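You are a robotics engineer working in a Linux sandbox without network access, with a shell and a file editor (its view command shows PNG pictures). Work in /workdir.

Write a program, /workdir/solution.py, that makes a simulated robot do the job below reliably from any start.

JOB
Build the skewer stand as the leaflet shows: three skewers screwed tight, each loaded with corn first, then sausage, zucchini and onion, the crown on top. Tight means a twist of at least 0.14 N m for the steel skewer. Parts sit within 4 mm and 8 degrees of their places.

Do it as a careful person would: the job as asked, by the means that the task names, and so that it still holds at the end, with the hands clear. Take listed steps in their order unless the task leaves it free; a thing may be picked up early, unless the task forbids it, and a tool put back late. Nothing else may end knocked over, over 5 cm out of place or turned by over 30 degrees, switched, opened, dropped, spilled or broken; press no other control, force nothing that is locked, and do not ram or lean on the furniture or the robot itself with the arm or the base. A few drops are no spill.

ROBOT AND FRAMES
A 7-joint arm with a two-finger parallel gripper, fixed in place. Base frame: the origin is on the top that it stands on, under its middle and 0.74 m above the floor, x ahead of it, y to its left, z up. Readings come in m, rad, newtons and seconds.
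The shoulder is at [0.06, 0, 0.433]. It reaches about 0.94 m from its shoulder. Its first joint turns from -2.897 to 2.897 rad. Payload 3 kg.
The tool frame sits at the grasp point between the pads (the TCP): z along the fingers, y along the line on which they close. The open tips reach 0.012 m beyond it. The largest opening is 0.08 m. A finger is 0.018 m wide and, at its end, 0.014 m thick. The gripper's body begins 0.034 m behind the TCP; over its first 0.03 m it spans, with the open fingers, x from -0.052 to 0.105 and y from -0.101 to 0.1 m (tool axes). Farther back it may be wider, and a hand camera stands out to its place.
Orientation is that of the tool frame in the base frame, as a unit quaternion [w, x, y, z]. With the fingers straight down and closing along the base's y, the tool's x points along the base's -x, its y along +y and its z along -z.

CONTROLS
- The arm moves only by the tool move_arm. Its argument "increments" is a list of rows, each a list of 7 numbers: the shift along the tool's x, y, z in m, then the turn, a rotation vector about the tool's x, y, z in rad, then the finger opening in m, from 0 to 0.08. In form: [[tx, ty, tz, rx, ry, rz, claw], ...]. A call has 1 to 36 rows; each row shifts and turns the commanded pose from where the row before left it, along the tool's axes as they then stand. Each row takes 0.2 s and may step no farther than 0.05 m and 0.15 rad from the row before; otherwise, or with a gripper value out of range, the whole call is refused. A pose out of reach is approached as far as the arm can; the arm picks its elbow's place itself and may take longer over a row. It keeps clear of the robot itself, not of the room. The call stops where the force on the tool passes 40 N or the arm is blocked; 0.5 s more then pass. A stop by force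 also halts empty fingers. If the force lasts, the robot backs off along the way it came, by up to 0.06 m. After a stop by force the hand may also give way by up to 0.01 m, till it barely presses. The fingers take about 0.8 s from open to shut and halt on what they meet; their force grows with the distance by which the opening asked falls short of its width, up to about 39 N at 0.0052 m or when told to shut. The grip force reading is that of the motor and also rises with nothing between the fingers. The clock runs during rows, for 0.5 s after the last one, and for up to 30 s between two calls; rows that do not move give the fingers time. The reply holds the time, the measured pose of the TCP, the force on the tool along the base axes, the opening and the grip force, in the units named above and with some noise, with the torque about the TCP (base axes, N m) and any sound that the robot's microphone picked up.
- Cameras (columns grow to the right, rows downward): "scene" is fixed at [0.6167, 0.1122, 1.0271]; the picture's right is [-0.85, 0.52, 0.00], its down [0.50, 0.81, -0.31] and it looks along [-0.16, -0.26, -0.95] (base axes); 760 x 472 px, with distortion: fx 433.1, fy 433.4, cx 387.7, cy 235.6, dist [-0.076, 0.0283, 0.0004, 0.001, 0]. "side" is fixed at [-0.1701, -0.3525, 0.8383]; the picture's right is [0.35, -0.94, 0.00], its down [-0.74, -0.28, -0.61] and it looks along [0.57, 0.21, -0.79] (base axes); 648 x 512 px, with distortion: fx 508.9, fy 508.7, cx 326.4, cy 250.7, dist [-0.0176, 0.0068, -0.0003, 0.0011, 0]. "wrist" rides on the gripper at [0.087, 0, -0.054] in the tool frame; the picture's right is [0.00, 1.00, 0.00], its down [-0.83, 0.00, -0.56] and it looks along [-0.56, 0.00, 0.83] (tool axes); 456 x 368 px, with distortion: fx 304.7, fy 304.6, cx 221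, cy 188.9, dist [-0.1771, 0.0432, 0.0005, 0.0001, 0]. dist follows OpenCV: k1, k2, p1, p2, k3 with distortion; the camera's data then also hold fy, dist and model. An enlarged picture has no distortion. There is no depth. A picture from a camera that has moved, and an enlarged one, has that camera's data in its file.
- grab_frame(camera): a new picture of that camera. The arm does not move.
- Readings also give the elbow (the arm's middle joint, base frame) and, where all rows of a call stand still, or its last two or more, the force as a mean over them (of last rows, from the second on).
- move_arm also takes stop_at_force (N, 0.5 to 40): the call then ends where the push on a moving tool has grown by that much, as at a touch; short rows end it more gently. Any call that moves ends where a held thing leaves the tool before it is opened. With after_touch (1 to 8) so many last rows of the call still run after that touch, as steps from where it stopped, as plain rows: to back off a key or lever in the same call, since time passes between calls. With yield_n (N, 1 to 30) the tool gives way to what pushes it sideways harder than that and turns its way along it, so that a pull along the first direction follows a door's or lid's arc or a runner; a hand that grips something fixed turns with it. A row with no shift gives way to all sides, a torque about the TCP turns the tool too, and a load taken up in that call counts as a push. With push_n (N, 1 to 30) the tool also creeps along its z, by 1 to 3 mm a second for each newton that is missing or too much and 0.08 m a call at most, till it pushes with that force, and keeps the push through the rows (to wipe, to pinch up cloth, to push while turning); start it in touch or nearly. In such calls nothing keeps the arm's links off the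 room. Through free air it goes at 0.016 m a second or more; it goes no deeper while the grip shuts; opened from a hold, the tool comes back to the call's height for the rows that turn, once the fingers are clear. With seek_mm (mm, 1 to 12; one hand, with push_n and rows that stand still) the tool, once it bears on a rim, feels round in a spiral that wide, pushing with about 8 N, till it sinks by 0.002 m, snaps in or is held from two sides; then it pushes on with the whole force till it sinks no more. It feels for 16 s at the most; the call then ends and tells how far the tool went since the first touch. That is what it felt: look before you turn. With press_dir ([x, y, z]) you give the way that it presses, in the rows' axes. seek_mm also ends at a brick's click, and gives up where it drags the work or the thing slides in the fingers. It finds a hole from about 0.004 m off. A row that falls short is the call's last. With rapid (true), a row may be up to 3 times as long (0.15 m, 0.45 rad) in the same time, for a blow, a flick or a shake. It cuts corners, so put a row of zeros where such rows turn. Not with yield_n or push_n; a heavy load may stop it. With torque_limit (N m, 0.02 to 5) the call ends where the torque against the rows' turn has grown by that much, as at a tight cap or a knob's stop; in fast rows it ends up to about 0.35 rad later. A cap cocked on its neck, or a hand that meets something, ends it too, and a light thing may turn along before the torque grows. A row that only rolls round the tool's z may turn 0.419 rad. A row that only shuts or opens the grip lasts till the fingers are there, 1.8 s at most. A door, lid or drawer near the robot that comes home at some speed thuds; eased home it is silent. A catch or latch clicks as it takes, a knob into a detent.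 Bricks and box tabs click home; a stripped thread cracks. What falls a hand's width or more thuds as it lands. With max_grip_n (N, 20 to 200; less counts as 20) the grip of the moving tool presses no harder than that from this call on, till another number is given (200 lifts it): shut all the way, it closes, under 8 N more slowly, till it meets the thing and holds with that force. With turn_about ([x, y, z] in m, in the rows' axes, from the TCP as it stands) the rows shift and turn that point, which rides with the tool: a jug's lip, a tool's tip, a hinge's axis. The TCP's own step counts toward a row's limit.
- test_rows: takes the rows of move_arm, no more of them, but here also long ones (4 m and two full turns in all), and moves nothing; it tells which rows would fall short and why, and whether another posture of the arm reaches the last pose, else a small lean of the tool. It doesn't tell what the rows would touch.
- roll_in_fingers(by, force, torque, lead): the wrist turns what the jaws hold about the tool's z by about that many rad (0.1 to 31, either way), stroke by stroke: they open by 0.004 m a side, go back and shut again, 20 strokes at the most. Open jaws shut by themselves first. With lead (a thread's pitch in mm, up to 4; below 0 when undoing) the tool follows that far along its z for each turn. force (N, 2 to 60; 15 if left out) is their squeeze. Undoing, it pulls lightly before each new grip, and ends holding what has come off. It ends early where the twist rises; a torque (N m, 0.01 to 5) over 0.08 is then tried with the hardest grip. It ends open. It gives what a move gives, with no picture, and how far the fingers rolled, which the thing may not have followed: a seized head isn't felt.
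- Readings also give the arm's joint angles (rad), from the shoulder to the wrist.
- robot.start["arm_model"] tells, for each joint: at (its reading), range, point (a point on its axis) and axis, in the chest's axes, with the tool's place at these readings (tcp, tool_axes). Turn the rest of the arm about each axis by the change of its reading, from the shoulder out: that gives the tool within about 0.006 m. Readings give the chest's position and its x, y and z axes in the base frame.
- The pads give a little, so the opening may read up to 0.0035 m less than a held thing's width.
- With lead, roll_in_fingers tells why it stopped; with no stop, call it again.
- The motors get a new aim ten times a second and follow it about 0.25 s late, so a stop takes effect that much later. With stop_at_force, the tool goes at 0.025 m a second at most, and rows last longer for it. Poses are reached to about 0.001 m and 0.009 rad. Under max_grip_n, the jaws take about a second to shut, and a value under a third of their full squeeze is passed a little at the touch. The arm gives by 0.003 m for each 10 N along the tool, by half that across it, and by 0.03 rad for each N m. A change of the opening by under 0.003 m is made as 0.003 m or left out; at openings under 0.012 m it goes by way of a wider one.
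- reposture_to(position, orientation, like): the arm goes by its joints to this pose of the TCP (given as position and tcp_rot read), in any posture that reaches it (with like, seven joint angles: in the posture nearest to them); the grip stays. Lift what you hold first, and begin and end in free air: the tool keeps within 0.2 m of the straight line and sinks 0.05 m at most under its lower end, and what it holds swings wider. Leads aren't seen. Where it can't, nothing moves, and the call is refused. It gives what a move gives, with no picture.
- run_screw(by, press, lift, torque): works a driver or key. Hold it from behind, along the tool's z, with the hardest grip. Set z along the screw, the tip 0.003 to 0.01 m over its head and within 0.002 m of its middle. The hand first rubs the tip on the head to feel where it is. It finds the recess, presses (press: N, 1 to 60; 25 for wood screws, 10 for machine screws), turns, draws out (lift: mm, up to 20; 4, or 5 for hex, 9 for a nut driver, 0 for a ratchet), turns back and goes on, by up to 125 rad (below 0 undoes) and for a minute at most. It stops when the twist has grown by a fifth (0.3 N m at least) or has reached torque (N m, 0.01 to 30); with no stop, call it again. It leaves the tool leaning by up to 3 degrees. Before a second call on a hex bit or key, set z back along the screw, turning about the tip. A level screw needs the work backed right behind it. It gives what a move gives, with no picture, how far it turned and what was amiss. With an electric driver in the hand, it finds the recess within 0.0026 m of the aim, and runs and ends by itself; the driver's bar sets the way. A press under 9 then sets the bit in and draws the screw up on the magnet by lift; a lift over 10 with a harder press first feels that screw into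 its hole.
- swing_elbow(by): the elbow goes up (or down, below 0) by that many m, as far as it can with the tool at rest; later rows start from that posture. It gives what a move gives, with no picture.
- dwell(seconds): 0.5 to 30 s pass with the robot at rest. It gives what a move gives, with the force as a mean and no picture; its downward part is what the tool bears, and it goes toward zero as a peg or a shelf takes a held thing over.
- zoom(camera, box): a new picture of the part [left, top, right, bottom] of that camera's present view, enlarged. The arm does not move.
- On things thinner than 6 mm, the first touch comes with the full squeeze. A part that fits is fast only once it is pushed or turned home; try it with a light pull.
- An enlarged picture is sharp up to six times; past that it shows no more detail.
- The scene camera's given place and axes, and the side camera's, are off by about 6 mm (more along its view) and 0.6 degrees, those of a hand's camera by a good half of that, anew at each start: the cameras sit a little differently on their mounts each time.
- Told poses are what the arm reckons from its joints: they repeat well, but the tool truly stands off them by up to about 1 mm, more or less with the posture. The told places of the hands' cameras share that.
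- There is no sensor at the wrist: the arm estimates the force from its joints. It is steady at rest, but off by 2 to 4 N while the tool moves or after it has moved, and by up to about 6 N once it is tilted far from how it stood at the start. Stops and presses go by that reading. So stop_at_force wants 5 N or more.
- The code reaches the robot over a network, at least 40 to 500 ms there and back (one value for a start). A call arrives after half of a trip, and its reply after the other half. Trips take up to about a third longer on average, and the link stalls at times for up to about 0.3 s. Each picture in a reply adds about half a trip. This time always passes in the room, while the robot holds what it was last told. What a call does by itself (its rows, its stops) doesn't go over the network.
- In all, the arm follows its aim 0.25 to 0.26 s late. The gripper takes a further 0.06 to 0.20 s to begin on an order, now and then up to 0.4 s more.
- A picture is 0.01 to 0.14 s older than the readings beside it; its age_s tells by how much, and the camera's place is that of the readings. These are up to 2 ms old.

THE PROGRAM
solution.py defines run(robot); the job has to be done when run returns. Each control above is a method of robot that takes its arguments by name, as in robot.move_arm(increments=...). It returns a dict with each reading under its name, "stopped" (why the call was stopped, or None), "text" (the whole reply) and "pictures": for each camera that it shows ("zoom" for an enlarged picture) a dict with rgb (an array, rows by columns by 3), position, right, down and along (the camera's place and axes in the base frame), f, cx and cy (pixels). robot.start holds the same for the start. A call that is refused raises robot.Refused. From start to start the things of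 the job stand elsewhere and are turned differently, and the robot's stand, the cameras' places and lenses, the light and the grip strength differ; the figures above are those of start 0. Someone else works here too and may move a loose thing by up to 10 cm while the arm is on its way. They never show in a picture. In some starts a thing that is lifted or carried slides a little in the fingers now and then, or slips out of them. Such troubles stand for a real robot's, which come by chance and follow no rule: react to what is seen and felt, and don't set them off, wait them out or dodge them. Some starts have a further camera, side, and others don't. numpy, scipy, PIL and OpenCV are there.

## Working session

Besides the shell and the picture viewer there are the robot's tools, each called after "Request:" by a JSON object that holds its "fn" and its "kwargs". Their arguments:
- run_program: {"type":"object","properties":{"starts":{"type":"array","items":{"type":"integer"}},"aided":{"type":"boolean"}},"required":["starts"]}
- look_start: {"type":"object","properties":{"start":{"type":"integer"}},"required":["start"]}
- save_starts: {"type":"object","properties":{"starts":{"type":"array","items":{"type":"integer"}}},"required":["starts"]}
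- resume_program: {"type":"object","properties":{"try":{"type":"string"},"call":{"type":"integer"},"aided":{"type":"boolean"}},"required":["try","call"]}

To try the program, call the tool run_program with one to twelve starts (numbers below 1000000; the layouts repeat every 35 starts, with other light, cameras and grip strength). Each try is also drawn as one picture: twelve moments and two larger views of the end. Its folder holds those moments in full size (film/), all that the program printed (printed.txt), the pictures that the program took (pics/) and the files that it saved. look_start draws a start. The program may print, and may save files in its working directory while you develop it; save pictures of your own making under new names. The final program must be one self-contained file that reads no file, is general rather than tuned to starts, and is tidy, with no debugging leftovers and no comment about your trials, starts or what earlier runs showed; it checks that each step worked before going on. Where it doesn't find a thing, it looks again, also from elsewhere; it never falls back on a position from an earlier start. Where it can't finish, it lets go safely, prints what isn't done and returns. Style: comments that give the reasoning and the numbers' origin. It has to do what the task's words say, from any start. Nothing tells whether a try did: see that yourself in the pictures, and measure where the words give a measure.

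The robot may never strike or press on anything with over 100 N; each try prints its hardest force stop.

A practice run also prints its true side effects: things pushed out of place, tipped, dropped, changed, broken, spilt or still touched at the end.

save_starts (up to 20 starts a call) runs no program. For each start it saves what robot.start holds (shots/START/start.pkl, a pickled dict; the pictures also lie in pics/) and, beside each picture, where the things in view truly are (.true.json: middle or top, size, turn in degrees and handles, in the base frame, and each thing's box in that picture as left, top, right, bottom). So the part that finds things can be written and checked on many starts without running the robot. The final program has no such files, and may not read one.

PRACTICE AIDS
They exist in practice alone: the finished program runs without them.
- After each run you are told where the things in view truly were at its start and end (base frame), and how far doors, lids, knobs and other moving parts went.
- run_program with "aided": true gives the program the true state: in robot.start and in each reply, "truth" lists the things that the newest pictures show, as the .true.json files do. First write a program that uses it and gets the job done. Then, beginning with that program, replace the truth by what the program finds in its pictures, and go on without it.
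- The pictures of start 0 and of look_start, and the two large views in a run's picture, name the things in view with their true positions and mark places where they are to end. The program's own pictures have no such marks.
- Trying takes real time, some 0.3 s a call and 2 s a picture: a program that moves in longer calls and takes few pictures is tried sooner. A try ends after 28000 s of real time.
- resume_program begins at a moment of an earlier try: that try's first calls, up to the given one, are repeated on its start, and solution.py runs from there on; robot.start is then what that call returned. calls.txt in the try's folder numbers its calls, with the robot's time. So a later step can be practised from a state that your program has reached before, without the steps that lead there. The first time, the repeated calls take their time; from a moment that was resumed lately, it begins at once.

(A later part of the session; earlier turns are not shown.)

View /workdir/pics/v.png

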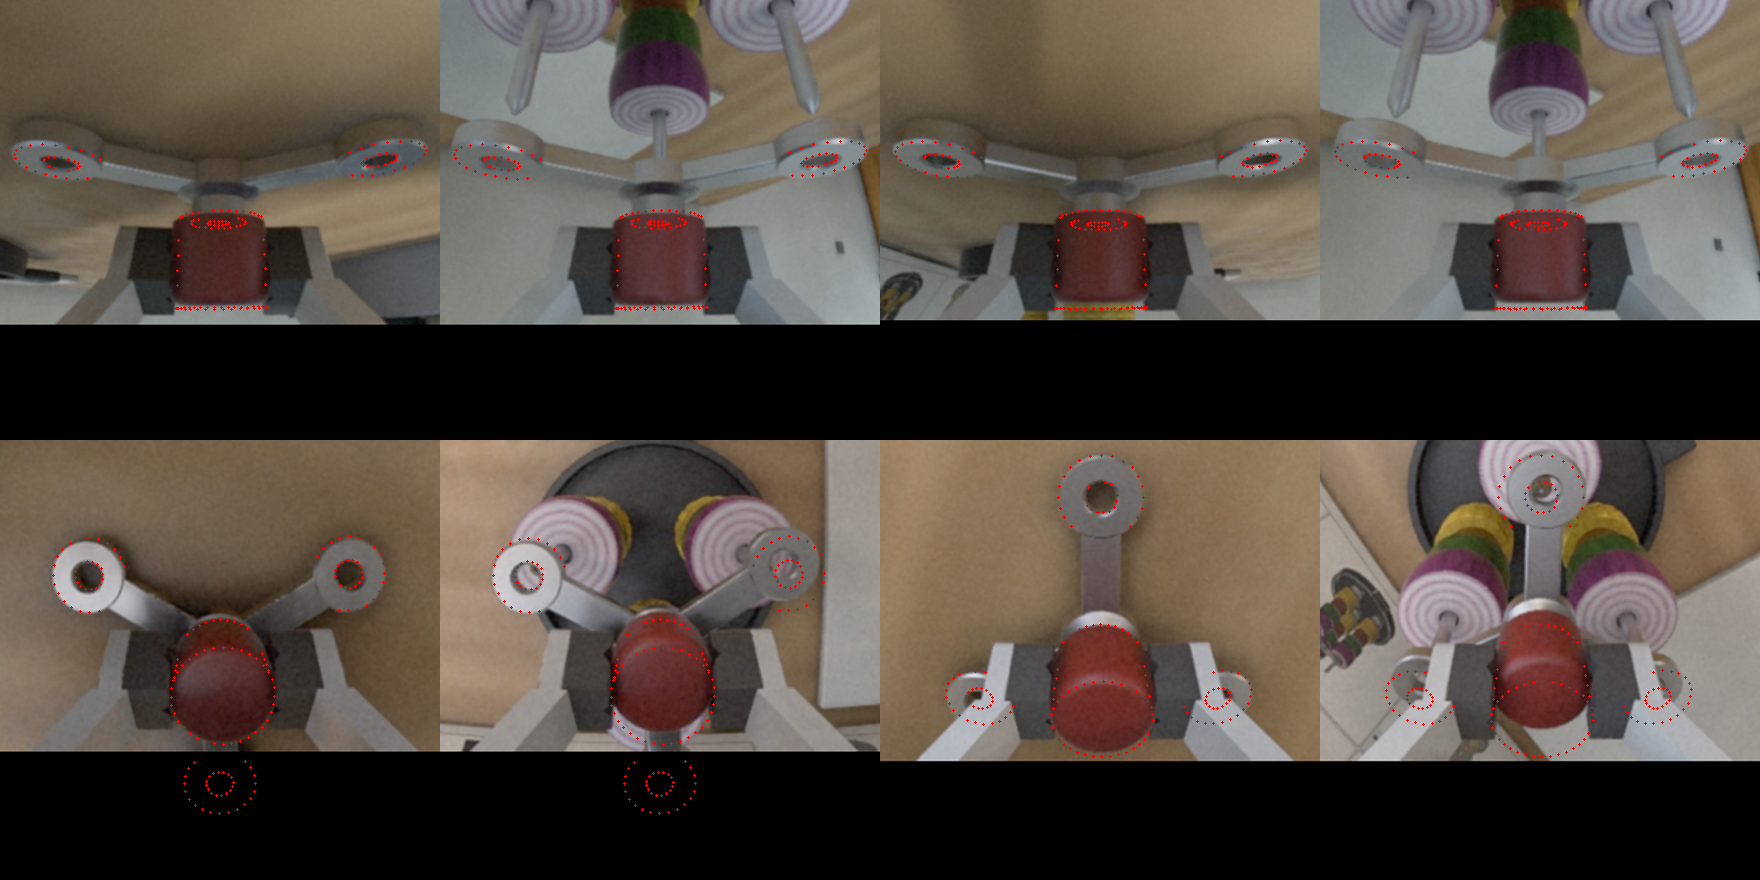

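```bash
cd /workdir && wc -l src/*.py && cat src/a_base.py src/b_view.py src/c_room.py
```

```text
   89 src/a_base.py
  105 src/b_view.py
   85 src/c_room.py
  128 src/d_fit.py
  131 src/e_spot.py
   55 src/e_tshapes.py
  210 src/f_world.py
  134 src/g_arm.py
  338 src/h_plan.py
  248 src/i_scout.py
  181 src/j_hand.py
  152 src/k_job.py
 1856 total
"""Build the upright skewer stand of the leaflet.

The hand camera surveys the table, is calibrated on the pan, and then looks at each part
again just before it is taken and just before it is put on. Lengths are in m, angles in
rad; a pose is a 4 x 4 matrix. Sizes of parts, room and hand were measured in calibrated
pictures, except where a comment names the robot's description.
"""
from collections import namedtuple
from copy import copy
from functools import cache, partial
from itertools import chain, permutations, product, repeat

import cv2
import numpy as np
from scipy.spatial import cKDTree
from scipy.spatial.transform import Rotation

UP = np.array([0.0, 0.0, 1.0])
TURN = 2 * np.pi


# ---------------------------------------------------------------------------- geometry

def pose(position=(0, 0, 0), turn=(0, 0, 0)):
    """A pose from a position and either a rotation vector or a matrix of axes."""
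    result = np.eye(4)
    result[:3, :3] = turn if np.ndim(turn) == 2 else Rotation.from_rotvec(turn).as_matrix()
    result[:3, 3] = position
    return result


def place(frame, points):
    return np.asarray(points) @ frame[:3, :3].T + frame[:3, 3]


def inverse(frame):
    return pose(-frame[:3, 3] @ frame[:3, :3], frame[:3, :3].T)


def shifted(frame, by):
    return pose(by) @ frame


def rotation_vector(matrix):
    return Rotation.from_matrix(matrix[:3, :3]).as_rotvec()


def unit(vectors):
    return vectors / (np.linalg.norm(vectors, axis=-1, keepdims=True) + 1e-12)


def dot(a, b):
    return (a * b).sum(-1, keepdims=True)


def heading(vector):
    return np.arctan2(vector[1], vector[0])


def level(angle):
    """The level unit vector with this heading."""
    return np.stack([np.cos(angle), np.sin(angle), np.zeros_like(angle)], -1)


def wrap(angle, period=TURN):
    return (angle + period / 2) % period - period / 2


def tilt(frame):
    return np.arccos(np.clip(frame[2, 2], -1, 1))


def apart(a, b):
    """Distance on the table's plane."""
    return np.linalg.norm(np.asarray(a)[..., :2] - np.asarray(b)[..., :2], axis=-1)


def circle(radius, height, count=48, centre=(0, 0, 0)):
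    return radius * level(np.arange(count) * TURN / count) + height * UP + centre


def line(start, end, step):
    count = int(np.ceil(np.linalg.norm(np.subtract(end, start)) / step)) + 1
    return np.linspace(start, end, count)


def ramp(value, low, high):
    """0 at low, 1 at high and straight between."""
    return np.clip((value - low) / (high - low), 0, 1)


# ---------------------------------------------------------------------------- pictures

class Camera:
    """What all pictures of the hand camera share: its true seat and its colour cast."""

    def __init__(self, start):
        model = start["arm_model"]
        tool = pose(start["position"], np.transpose(model["tool_axes"]))
        self.seat = inverse(tool) @ self.told_pose(start["pictures"]["wrist"])
        self.error = np.eye(4)
        self.doubt = 0.005  # how far the told place may be off until it is calibrated
        self.wood = np.zeros(2)

    @staticmethod
    def told_pose(picture):
        axes = np.stack([picture[name] for name in ("right", "down", "along")], 1)
        return pose(picture["position"], Rotation.from_matrix(axes).as_matrix())


class View:
    """One picture of the hand camera, read by points in the base frame."""

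    def __init__(self, picture, camera, opening):
        self.camera, self.opening = camera, opening
        self.told = camera.told_pose(picture)
        self.tool = self.told @ inverse(camera.seat)
        self.focal = np.array([picture["f"], picture.get("fy", picture["f"])])
        self.middle = np.array([picture["cx"], picture["cy"]])
        self.distortion = picture.get("dist", (0, 0, 0, 0, 0))
        self.rgb = cv2.GaussianBlur(picture["rgb"].astype(np.float32), (0, 0), 0.7)
        self.open = np.ones(self.rgb.shape[:2], np.uint8)
        self.open[:2], self.open[-2:], self.open[:, :2], self.open[:, -2:] = 0, 0, 0, 0
        for side in (-1, 1):
            self.hide(place(self.tool, self.finger(side)))

    def finger(self, side):
        """Corners round a finger, in tool axes, grown by the doubt in the camera's seat."""
        grow, inner = self.camera.doubt, self.opening / 2
        return [(x * (0.011 + grow), side * (inner + y), z)
                for x in (-1, 1)
                for y, z in ((-grow, 0.013 + grow), (0.016 + grow, 0.013 + grow),
                             (-grow, -0.03), (0.03 + grow, -0.03))]

    def hide(self, corners):
        """Leave out the part of the picture that a near body with these corners covers."""
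        hull = cv2.convexHull(np.round(self.pixels(corners)).astype(np.int32))
        cv2.fillConvexPoly(self.open, hull, 0)

    @property
    def pose(self):
        return self.told @ self.camera.error

    @property
    def eye(self):
        return self.pose[:3, 3]

    def footprint(self):
        """Middle and half the side of a square that holds what the view shows of the table."""
        axis = self.pose[:3, 2]
        reach = self.eye[2] / max(-axis[2], 0.6)
        return self.eye + reach * axis, min(0.9 * reach, 0.45)

    def pixels(self, points, error=None):
        frame = self.pose if error is None else self.told @ error
        local = (np.asarray(points) - frame[:3, 3]) @ frame[:3, :3]
        flat = local[..., :2] / np.maximum(local[..., 2:], 1e-4)
        # The lens model holds only inside the picture: keep what lies far out, far out.
        x, y = flat[..., 0].clip(-3, 3), flat[..., 1].clip(-3, 3)
        k1, k2, p1, p2, k3 = self.distortion
        r2 = np.minimum(x * x + y * y, 1.6)
        gain = 1 + r2 * (k1 + r2 * (k2 + r2 * k3))
        bent = np.stack([x * gain + 2 * p1 * x * y + p2 * (r2 + 2 * x * x),
                         y * gain + 2 * p2 * x * y + p1 * (r2 + 2 * y * y)], -1)
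        return bent * self.focal + self.middle

    def read(self, pixels):
        """Colours at a grid of pixels, and whether each is in open view."""
        grid = np.atleast_2d(pixels.T).T.astype(np.float32).reshape(len(pixels), -1, 2)
        rgb = cv2.remap(self.rgb, grid, None, cv2.INTER_LINEAR, borderMode=cv2.BORDER_REPLICATE)
        seen = cv2.remap(self.open, grid, None, cv2.INTER_NEAREST) > 0
        return rgb.reshape(*pixels.shape[:-1], 3), seen.reshape(pixels.shape[:-1])

    def tones(self, points):
        """Brightness, warmth and pinkness at these points, and whether each is seen.

        All three are logarithms, so shadow changes only the first. Warmth (red over blue)
        and pinkness (red and blue over green) count from the table's wood, which takes out
        the colour cast of the light and the camera.
        """
        rgb, seen = self.read(self.pixels(points))
        red, green, blue = np.moveaxis(np.log(rgb + 4), -1, 0)
        return Tones((red + green + blue) / 3, red - blue - self.camera.wood[0],
                     red + blue - 2 * green - self.camera.wood[1], seen)


Tones = namedtuple("Tones", "bright warm pink seen")


def plan_grid(centre, half, cell, height):
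    """Points of a level square, as rows by columns by 3."""
    steps = np.arange(-half, half + cell / 2, cell)
    x, y = np.meshgrid(steps + centre[0], steps + centre[1])
    return np.stack([x, y, np.full_like(x, height)], -1)


# ---------------------------------------------------------------------------- the room

def plan_of(views, cell):
    """A plan of the table's plane: each cell has the tones of the view most nearly above."""
    points = plan_grid((0.3, 0.0), 0.95, cell, 0.0)
    nearest = np.full(points.shape[:2], np.inf)
    layers = np.zeros((3, *nearest.shape), np.float32)
    for view in views:
        tones = view.tones(points)
        distance = np.where(tones.seen, apart(points, view.eye), np.inf)
        layers = np.where(distance < nearest, tones[:3], layers)
        nearest = np.minimum(nearest, distance)
    return points, Tones(*layers, np.isfinite(nearest))


def wood_colour(views):
    """Warmth and pinkness of the table: of all bright colours near the robot, the commonest."""
    points, plan = plan_of(views, 0.01)
    near = plan.seen & (apart(points, (0, 0)) < 0.6)
    near &= plan.bright > np.percentile(plan.bright[near], 80) - 0.7
    near &= plan.warm > np.percentile(plan.warm[near], 35)
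    return views[0].camera.wood + [np.median(plan.warm[near]), np.median(plan.pink[near])]


# The table stands in a corner. Its own axes start there: x along the side wall, y along the
# back wall. The leaflet, an A3 card, leans towards the back wall on a narrower prop.
TABLE_DEPTH = 0.795
LEAFLET_FROM, LEAFLET_TO, LEAFLET_FOOT = 0.238, 0.661, 0.19
LEAFLET_LEAN, LEAFLET_TOP, OVERHANG = np.radians(30), 0.264, 0.06
LEAFLET = np.array([(LEAFLET_FOOT - height * np.tan(LEAFLET_LEAN), side, height) for side, height in (
    (LEAFLET_FROM, 0), (LEAFLET_TO, 0), (LEAFLET_TO, LEAFLET_TOP), (LEAFLET_FROM, LEAFLET_TOP))])
BOARD_HEIGHT = 0.009
BOARD = np.array([[0.207, 0.112, -0.01], [0.498, 0.33, BOARD_HEIGHT]])  # the cutting board
WORK_WIDTH = 0.92  # beyond it stand the jars and the leaflet of another job
BORDERS = [  # where the wood ends at something pale, with the wood on the left
    ((0.05, 0, 0), (TABLE_DEPTH - 0.02, 0, 0)),
    ((LEAFLET_FOOT, LEAFLET_TO, 0), (LEAFLET_FOOT, LEAFLET_FROM, 0)),
    ((-0.005, 0.95, 0), (-0.005, 0.02, 0)),
]


def find_corner(views):
    """The pose of the table's corner, from a search of all places and headings."""
    cell = 0.01
    points, plan = plan_of(views, cell)
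    wood = np.where(plan.seen, ramp(plan.warm, -0.4, -0.15) - 0.5, 0).astype(np.float32)
    wood[plan.warm > 0.55] = 0  # floor and cupboards are browner still and tell nothing
    best_score, best = -np.inf, None
    for angle in np.radians(np.arange(0, 360, 2)):
        pattern = np.zeros((201, 201), np.float32)
        for (start, end), step in product(BORDERS, (-4, -3, -2, -1, 1, 2, 3, 4)):
            inward = level(heading(np.subtract(end, start)) + TURN / 4)
            strip = place(pose(turn=angle * UP), line(start, end, cell) + step * cell * inward)
            column, row, _ = np.round(strip / cell).astype(int).T + 100
            pattern[row, column] = np.sign(step)
        score = cv2.filter2D(wood, -1, pattern, borderType=cv2.BORDER_CONSTANT)
        if score.max() > best_score:
            best_score, best = score.max(), pose(points.reshape(-1, 3)[score.argmax()], angle * UP)
    return best


def corner_shape(eye):
    """The foot of the side wall and of the leaflet: the two that the hand comes close to."""
    return np.vstack([straight_edge(start, end, COOLER, 0.006) for start, end in BORDERS[:2]])


def leaflet_shape(eye):
    a, b, c, d = LEAFLET
    return np.vstack([straight_edge(a, b, WARMER, 0.008), straight_edge(b, c, DARKER, 0.004),
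                      straight_edge(c, d, ANY, 0.008), straight_edge(d, a, DARKER, 0.004)])


def board_shape(eye):
    corners = Box(*BOARD).corners[[1, 5, 7, 3, 1]]
    return np.vstack([straight_edge(start, end, WARMER, 0.006) for start, end in zip(corners, corners[1:])])


def find_room(views):
    """Leaflet and board stand square to the walls, but not always in the same place."""
    corner = fit(corner_shape, find_corner(views), views, (0.01, 0.01, 0, 0, 0, 0.025), 0.03, slack=0.002).pose
    leaflet = fit(leaflet_shape, corner, views, (0.005, 0.025, 0, 0, 0, 0.005), 0.06, slack=0.002).pose
    board = fit(board_shape, corner, views, (0.012, 0.012, 0, 0, 0, 0.005), 0.03, slack=0.002).pose
    return Room(corner, leaflet, board)
```

```bash
cd /workdir && cat src/d_fit.py src/e_spot.py src/e_tshapes.py
```

```text
# ---------------------------------------------------------------------------- fitting outlines

# A shape is a function of the eye's place (in the shape's axes) that lists the edges in sight.
# Walking along an edge, its inside is on the left. The contrast says how brightness, warmth
# and pinkness change from the inside out; ANY takes whatever change there is.
ANY, BRIGHTER, DARKER, WARMER, COOLER = (0, 0, 0), (1, 0, 0), (-1, 0, 0), (0, 1, 0), (0, -1, 0)
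TONE_AXES = np.array([[1 / 3, 1 / 3, 1 / 3], [1, 0, -1], [1, -2, 1]])
CLEAR_EDGE = 0.12  # change over two pixels; grain alone stays under half of it
Fit = namedtuple("Fit", "pose support count")


def edge(points, along, contrast):
    return np.hstack([points, np.broadcast_to(along, np.shape(points)),
                      np.broadcast_to(contrast, np.shape(points))])


def straight_edge(start, end, contrast, step=0.002):
    return edge(line(start, end, step), np.subtract(end, start), contrast)


def round_edge(radius, height, contrast, centre=(0, 0, 0), count=48, keep=None):
    """A level circle; keep picks its points by their outward directions and places."""
    outward, points = circle(1, 0, count), circle(radius, height, count, centre)
    edges = edge(points, np.cross(UP, outward), contrast)
    return edges if keep is None else edges[keep(outward, points)]


def facing(eye, low, high):
    """Picks the points of a circle by the cosine between their outward direction and the eye."""
    def keep(outward, points):
        sight = (eye - points) / np.linalg.norm(eye - points, axis=1, keepdims=True)
        cosine = (outward * sight).sum(1)
        return (cosine >= low) & (cosine <= high)
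    return keep


class Probe:
    """Strength of the picture's edges across each point of a shape, as a view shows it."""

    def __init__(self, view, shape, frame, reach):
        edges = shape(place(inverse(frame), view.eye))
        body, along, contrast = edges[:, :3], edges[:, 3:6], edges[:, 6:]
        pixels = view.pixels(place(frame, body))
        tangent = view.pixels(place(frame, body + 1e-4 * along)) - pixels
        tangent /= np.linalg.norm(tangent, axis=1, keepdims=True) + 1e-12
        normal = tangent[:, ::-1] * [-1, 1]
        depth = np.linalg.norm(place(frame, body) - view.eye, axis=1)
        self.scale = np.median(depth) / view.focal[0]  # m for each pixel
        self.half = int(np.clip(reach / self.scale, 3, 45))
        across = np.arange(-self.half - 1, self.half + 2)[None, :, None] * normal[:, None]
        strips = [view.read(pixels[:, None] + across + side * tangent[:, None]) for side in (-1.5, 0, 1.5)]
        rgb, seen = np.mean([strip[0] for strip in strips], 0), strips[1][1]
        slope = (rgb[:, 2:] - rgb[:, :-2]) / (rgb.mean(1, keepdims=True) + 8) @ TONE_AXES.T
        strength = np.where(contrast.any(1)[:, None], (slope * contrast[:, None]).sum(2),
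                            np.linalg.norm(slope * [1, 0.7, 0.5], axis=2))
        strength *= seen[:, 2:] & seen[:, :-2]
        use = seen[:, self.half - 1:self.half + 4].all(1)
        self.strength, self.use = strength[use], use
        # How far each point moves across its edge, in pixels, as the shape's pose (six
        # numbers) and the camera's seat (six more) change.
        nudges = [pose(step[:3], step[3:]) for step in np.eye(6) * 1e-5]
        moved = [view.pixels(place(frame @ nudge, body)) for nudge in nudges]
        moved += [view.pixels(place(frame, body), view.camera.error @ nudge) for nudge in nudges]
        self.gain = ((np.array(moved) - pixels) * normal).sum(2).T[use] / 1e-5

    def score(self, changes, blur):
        """For each trial change, how much edge there is within blur (m) of the moved points."""
        width = max(blur / self.scale, 0.5)
        near = cv2.dilate(self.strength.clip(0, 2.5 * CLEAR_EDGE), np.ones((1, 1 + 2 * int(width / 2))))
        near = cv2.GaussianBlur(near, (2 * int(width) + 3, 1), width / 2 + 0.3)
        near[:, [0, -1]] = 0
        index = np.round(changes @ self.gain.T).astype(int).clip(-self.half, self.half) + self.half
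        return near[np.arange(len(near)), index].sum(1)

    def peaks(self):
        """Where the best edge lies for each point (m, outward), and whether it is a clear one."""
        strength, rows = self.strength, np.arange(len(self.strength))
        offset = np.arange(-self.half, self.half + 1)
        index = (strength * np.exp(-0.5 * (offset / self.half) ** 2))[:, 1:-1].argmax(1) + 1
        before, peak, after = (strength[rows, index + k] for k in (-1, 0, 1))
        fine = 0.5 * (after - before) / np.maximum(2 * peak - before - after, 1e-6)
        clear = (peak > CLEAR_EDGE / 2) & (peak >= before) & (peak >= after)
        return (offset[index] + fine.clip(-0.5, 0.5)) * self.scale, clear * ramp(peak, 0, CLEAR_EDGE)


def fit(shape, guess, views, doubt, reach, seat_doubt=np.zeros(6), slack=0.0004):
    """Move a shape from its guessed pose till its edges lie on those in the views.

    doubt holds the spreads of the guess (shifts, then turns, in the shape's axes; 0 holds
    one fast) and reach how far its edges may be off. With seat_doubt the camera's seat is
    corrected too. slack is how far a real edge may lie from the ideal one.
    """
    camera, seat = views[0].camera, views[0].camera.error
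    spread, change = np.r_[doubt, seat_doubt], np.zeros(12)

    def probes(within):
        camera.error = seat @ pose(change[6:9], change[9:])
        frame = guess @ pose(change[:3], change[3:6])
        found = (Probe(view, shape, frame, within) for view in views)
        return frame, [probe for probe in found if len(probe.gain) >= 8]

    # Textures hold many false edges, so random trials of the whole outline come first,
    # ever closer round the best so far.
    random = np.random.default_rng(0)
    for share in (1, 0.5, 0.25):
        seen = probes(reach * share)[1]
        trials = random.normal(size=(1500, 12)) * spread * share
        trials[0] = 0
        score = sum((probe.score(trials, reach * share / 5) for probe in seen), np.zeros(len(trials)))
        change += trials[score.argmax()]
    # Then least squares. Errors along an outline are not independent: a view counts as a
    # dozen points, however many were read.
    for share in (4, 3, 2, 1.5, 1, 1):
        normal, right = np.eye(12), -change / np.maximum(spread, 1e-12)
        for probe in probes(max(2 * slack * share, 0.0))[1]:
            offset, clear = probe.peaks()
            limit = max(slack, probe.scale / 2)
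            weight = clear / (1 + (offset / (limit * share)) ** 2) ** 2 * 12 / len(offset) / limit ** 2
            gain = probe.gain * probe.scale * spread
            normal, right = normal + gain.T * weight @ gain, right + gain.T * weight @ offset
        change += np.linalg.solve(normal, right) * spread
    frame, seen = probes(2 * slack)
    hits = [(clear > 0.5) & (abs(offset) < max(2 * slack, 1.2 * probe.scale))
            for probe in seen for offset, clear in [probe.peaks()]]
    hits = np.concatenate(hits + [np.zeros(0)])
    return Fit(frame, hits.mean() if len(hits) else 0.0, len(hits))


# ---------------------------------------------------------------------------- the parts

# Every part's own axes start at the middle of its underside, with z up.
PAN_RADIUS, PAN_HEIGHT = 0.0848, 0.0193
HANDLE_END, HANDLE_SIDE = 0.1074, 0.022
HANDLE_UNDERSIDE, HANDLE_TOP = 0.015, 0.018
STUD_CIRCLE, STUD_TOP = 0.042, 0.025
FOOT_RADIUS, FOOT_HEIGHT = 0.0135, 0.018
ROD_RADIUS, SKEWER_LENGTH = 0.003, 0.156
HOLE_RADIUS = 0.004
RING_RADIUS, RING_HEIGHT = 0.0105, 0.004  # the crown's three rings
KNOB_RADIUS, KNOB_TOP = 0.011, 0.034

# face: radius of the cut face; warm and pink: the range of that face's colour, from near and far.
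Food = namedtuple("Food", "radius height face warm pink")
FOODS = {  # in the leaflet's order
    "corn": Food(0.023, 0.028, 0.0212, (0.45, 1.5), (-1.5, -0.55)),
    "sausage": Food(0.016, 0.026, 0.016, (-0.1, 0.1), (0.3, 0.4)),
    "zucchini": Food(0.0215, 0.022, 0.0211, (-0.38, -0.25), (-0.19, -0.11)),
    "onion": Food(0.023, 0.024, 0.0217, (-0.6, -0.45), (0.22, 0.3)),
}
Sighting = namedtuple("Sighting", "score pose")
CELL = 0.0015


def ring_mean(layer, inner, outer, cell=CELL):
    """For each cell of a plan, the layer's mean over a ring round it."""
    distance = apart(plan_grid((0, 0), np.ceil(outer / cell) * cell, cell, 0), (0, 0))
    kernel = ramp(distance, outer + cell / 2, outer - cell / 2)
    kernel *= ramp(distance, inner - cell / 2, inner + cell / 2) if inner else 1
    return cv2.filter2D(layer.astype(np.float32), -1, kernel / kernel.sum(), borderType=cv2.BORDER_CONSTANT)


def summits(score, points, least, spacing, cell=CELL):
    """The places where a score peaks above least, best first."""
    size = 2 * int(spacing / cell) + 1
    score = score.astype(np.float32)
    tops = (score >= cv2.dilate(score, np.ones((size, size)))) & (score > least)
    return sorted(zip(score[tops], points[tops]), key=lambda top: -top[0])


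def likeness(tones, food):
    """How well tones fit a food's cut face: 1 within its range, and falling off outside."""
    warm, pink = tones.warm - tones.warm.clip(*food.warm), tones.pink - tones.pink.clip(*food.pink)
    return tones.seen * np.exp(-0.5 * ((warm / 0.19) ** 2 + (pink / 0.115) ** 2))


def steel(tones):
    """Bare steel mirrors the ceiling: it is far cooler than wood, and not dark."""
    return tones.seen * ramp(tones.warm, -0.25, -0.45)


def spot_food(view, kind, centre, half):
    """Slices lying flat: a disc of the cut face's colour with a dark hole, which lids lack."""
    food = FOODS[kind]
    inner = 0.014 if kind == "corn" else 0.006  # corn has a pale core
    points = plan_grid(centre, half, CELL, food.height + BOARD_HEIGHT / 2)
    tones = view.tones(points)
    hole = ring_mean(tones.bright, 0.006, 0.009) - ring_mean(tones.bright, 0, 0.003)
    score = ring_mean(likeness(tones, food), inner, food.radius - 0.004) * hole.clip(0, 1)
    found = []
    for _, point in summits(score, points, 0.08, 0.012):
        # Edges and print pass that test on average; a slice passes it on all eight sides.
        rim = view.tones(circle(0.0075, 0, 32, point))
        ring = view.tones(circle((inner + food.radius - 0.004) / 2, 0, 32, point))
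        depth = rim.bright.reshape(8, -1).mean(1).min() - view.tones(circle(0.002, 0, 8, point)).bright.mean()
        sides = np.sort(likeness(ring, food).reshape(8, -1).mean(1))
        value = rim.seen.all() * ramp(depth, 0.03, 0.25) * (sides.mean() + sides[1]) / 2
        found.append(Sighting(value, pose(point - (food.height + BOARD_HEIGHT / 2) * UP)))
    return found


def spot_skewers(view, centre, half):
    """Standing skewers: the foot's top is a small cool disc with warmer things all round."""
    points = plan_grid(centre, half, CELL, FOOT_HEIGHT)
    tones = view.tones(points)
    step = ring_mean(tones.warm, 0.016, 0.021) - ring_mean(tones.warm, 0.005, 0.012)
    score = ring_mean(steel(tones), 0.005, 0.012) * ramp(step, 0.1, 0.7)
    score *= ramp(ring_mean(steel(tones), 0.017, 0.022), 0.5, 0.15)
    score *= ramp(ring_mean(tones.pink, 0.005, 0.012), 0.4, 0.25) * (ring_mean(tones.seen, 0, 0.018) > 0.9)
    return [Sighting(value, pose(point - FOOT_HEIGHT * UP))
            for value, point in summits(score, points, 0.2, 0.015)]


def spot_crown(view, centre, half):
    """A red knob with three steel arms round it."""
    points = plan_grid(centre, half, CELL, 0.03)
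    tones = view.tones(points)
    red = tones.seen * ramp(tones.pink, 0.25, 0.6)
    found = []
    for _, point in summits(ring_mean(red, 0, 0.007) - ring_mean(red, 0.016, 0.022), points, 0.3, 0.015):
        angles = np.radians(np.arange(0, 360, 3))
        spokes = level(angles)[:, None] * np.linspace(0.018, 0.036, 8)[:, None] + [*point[:2], 0.004]
        around = view.tones(spokes)
        arms = (steel(around) + 0.4 * ~around.seen).mean(1).reshape(3, -1).mean(0)
        contrast = arms - np.roll(arms, len(arms) // 2)
        contrast = contrast + np.roll(contrast, 1) + np.roll(contrast, -1)
        if contrast.max() / 3 > 0.2:
            found.append(Sighting(contrast.max() / 3, pose([*point[:2], 0], angles[contrast.argmax()] * UP)))
    return found


def spot_pan(view, centre, half):
    """A large dark, colourless disc; x points along its handle."""
    cell = 0.003
    points = plan_grid(centre, half, cell, PAN_HEIGHT)
    tones = view.tones(points)
    if not tones.seen.any():
        return []
    usual = np.percentile(tones.bright[tones.seen], 75)

    def iron(tones):
        return steel(tones) * ramp(tones.bright, usual - 0.3, usual - 0.6)

    score = ring_mean(iron(tones), 0.068, 0.082, cell) - ring_mean(iron(tones), 0.089, 0.103, cell)
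    found = []
    for value, point in summits(score, points, 0.45, 0.05, cell):
        angles = np.radians(np.arange(0, 360, 2))
        tab = np.array(list(product(np.linspace(0.09, 0.104, 4), np.linspace(-0.018, 0.018, 9), [-0.003])))
        handle = iron(view.tones(np.array([place(pose(point, a * UP), tab) for a in angles]))).mean(1)
        found.append(Sighting(value * handle.max(), pose(point - PAN_HEIGHT * UP, angles[handle.argmax()] * UP)))
    return found


def spot(view, kind, centre, half, least=0.3):
    """Parts of a kind that the view shows in a square round a place, best first."""
    special = {"pan": spot_pan, "skewer": spot_skewers, "crown": spot_crown}
    found = special[kind](view, centre, half) if kind in special else spot_food(view, kind, centre, half)
    return sorted((one for one in found if one.score >= least), key=lambda one: -one.score)


def pan_shape(eye):
    """The dark pan's outline against the table: its rim and the handle that is flush with it."""
    contrast = np.add(BRIGHTER, 0.5 * np.array(WARMER))

    def beside_handle(low, high):
        return lambda outward, points: facing(eye, low, high)(outward, points) & (outward[:, 0] < 0.95)

    edges = [round_edge(PAN_RADIUS, PAN_HEIGHT, contrast, count=120, keep=beside_handle(-1, 0)),
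             round_edge(PAN_RADIUS, 0.0, contrast, count=120, keep=beside_handle(0.1, 1))]
    for start, end in (((0.087, -HANDLE_SIDE), (HANDLE_END - 0.003, -HANDLE_SIDE)),
                       ((HANDLE_END - 0.003, HANDLE_SIDE), (0.087, HANDLE_SIDE)),
                       ((HANDLE_END, -0.016), (HANDLE_END, 0.016))):
        along = np.subtract(end, start)
        side_in_sight = (eye[:2] - start) @ [along[1], -along[0]] > 0
        height = HANDLE_UNDERSIDE if side_in_sight else HANDLE_TOP
        edges.append(straight_edge((*start, height), (*end, height), contrast, 0.001 if along[0] else 0.004))
    return np.vstack(edges)


def drum(eye, radius, low, high, contrast, waist=None):
    """The outline of an upright cylinder, which may bulge to a waist, and the rim of its top."""
    waist = waist or radius
    spread = np.arccos(min(waist / np.linalg.norm(eye[:2]), 1))
    right, left = (waist * level(heading(eye) + side * spread) for side in (1, -1))
    a, b = (low + share * (high - low) for share in (0.25, 0.75))
    return np.vstack([round_edge(radius, high, contrast, count=36, keep=facing(eye, -1, 0)),
                      round_edge(radius, high, ANY, count=36, keep=facing(eye, 0, 1)),
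                      round_edge(radius, low, contrast, count=36, keep=facing(eye, 0.15, 1)),
                      straight_edge(right + a * UP, right + b * UP, contrast, 0.004),
                      straight_edge(left + b * UP, left + a * UP, contrast, 0.004)])


def slice_shape(food):
    def shape(eye):
        return np.vstack([round_edge(HOLE_RADIUS, food.height, BRIGHTER, count=30),
                          drum(eye, food.face, 0.0, food.height, ANY, food.radius)])
    return shape


def skewer_shape(eye):
    """Only the top of the foot shows well: its side and the rod mirror the table."""
    return round_edge(FOOT_RADIUS, FOOT_HEIGHT, ANY)


def crown_shape(eye):
    edges = [drum(eye, KNOB_RADIUS, 0.012, KNOB_TOP, ANY)]
    for ring in circle(STUD_CIRCLE, 0, 3):
        edges += [round_edge(HOLE_RADIUS, RING_HEIGHT, ANY, ring, 16),
                  round_edge(RING_RADIUS, RING_HEIGHT, ANY, ring, 24, lambda outward, _: outward @ unit(ring) > -0.8)]
    return np.vstack(edges)


SHAPES = {"skewer": skewer_shape, "crown": crown_shape, **{kind: slice_shape(food) for kind, food in FOODS.items()}}
```

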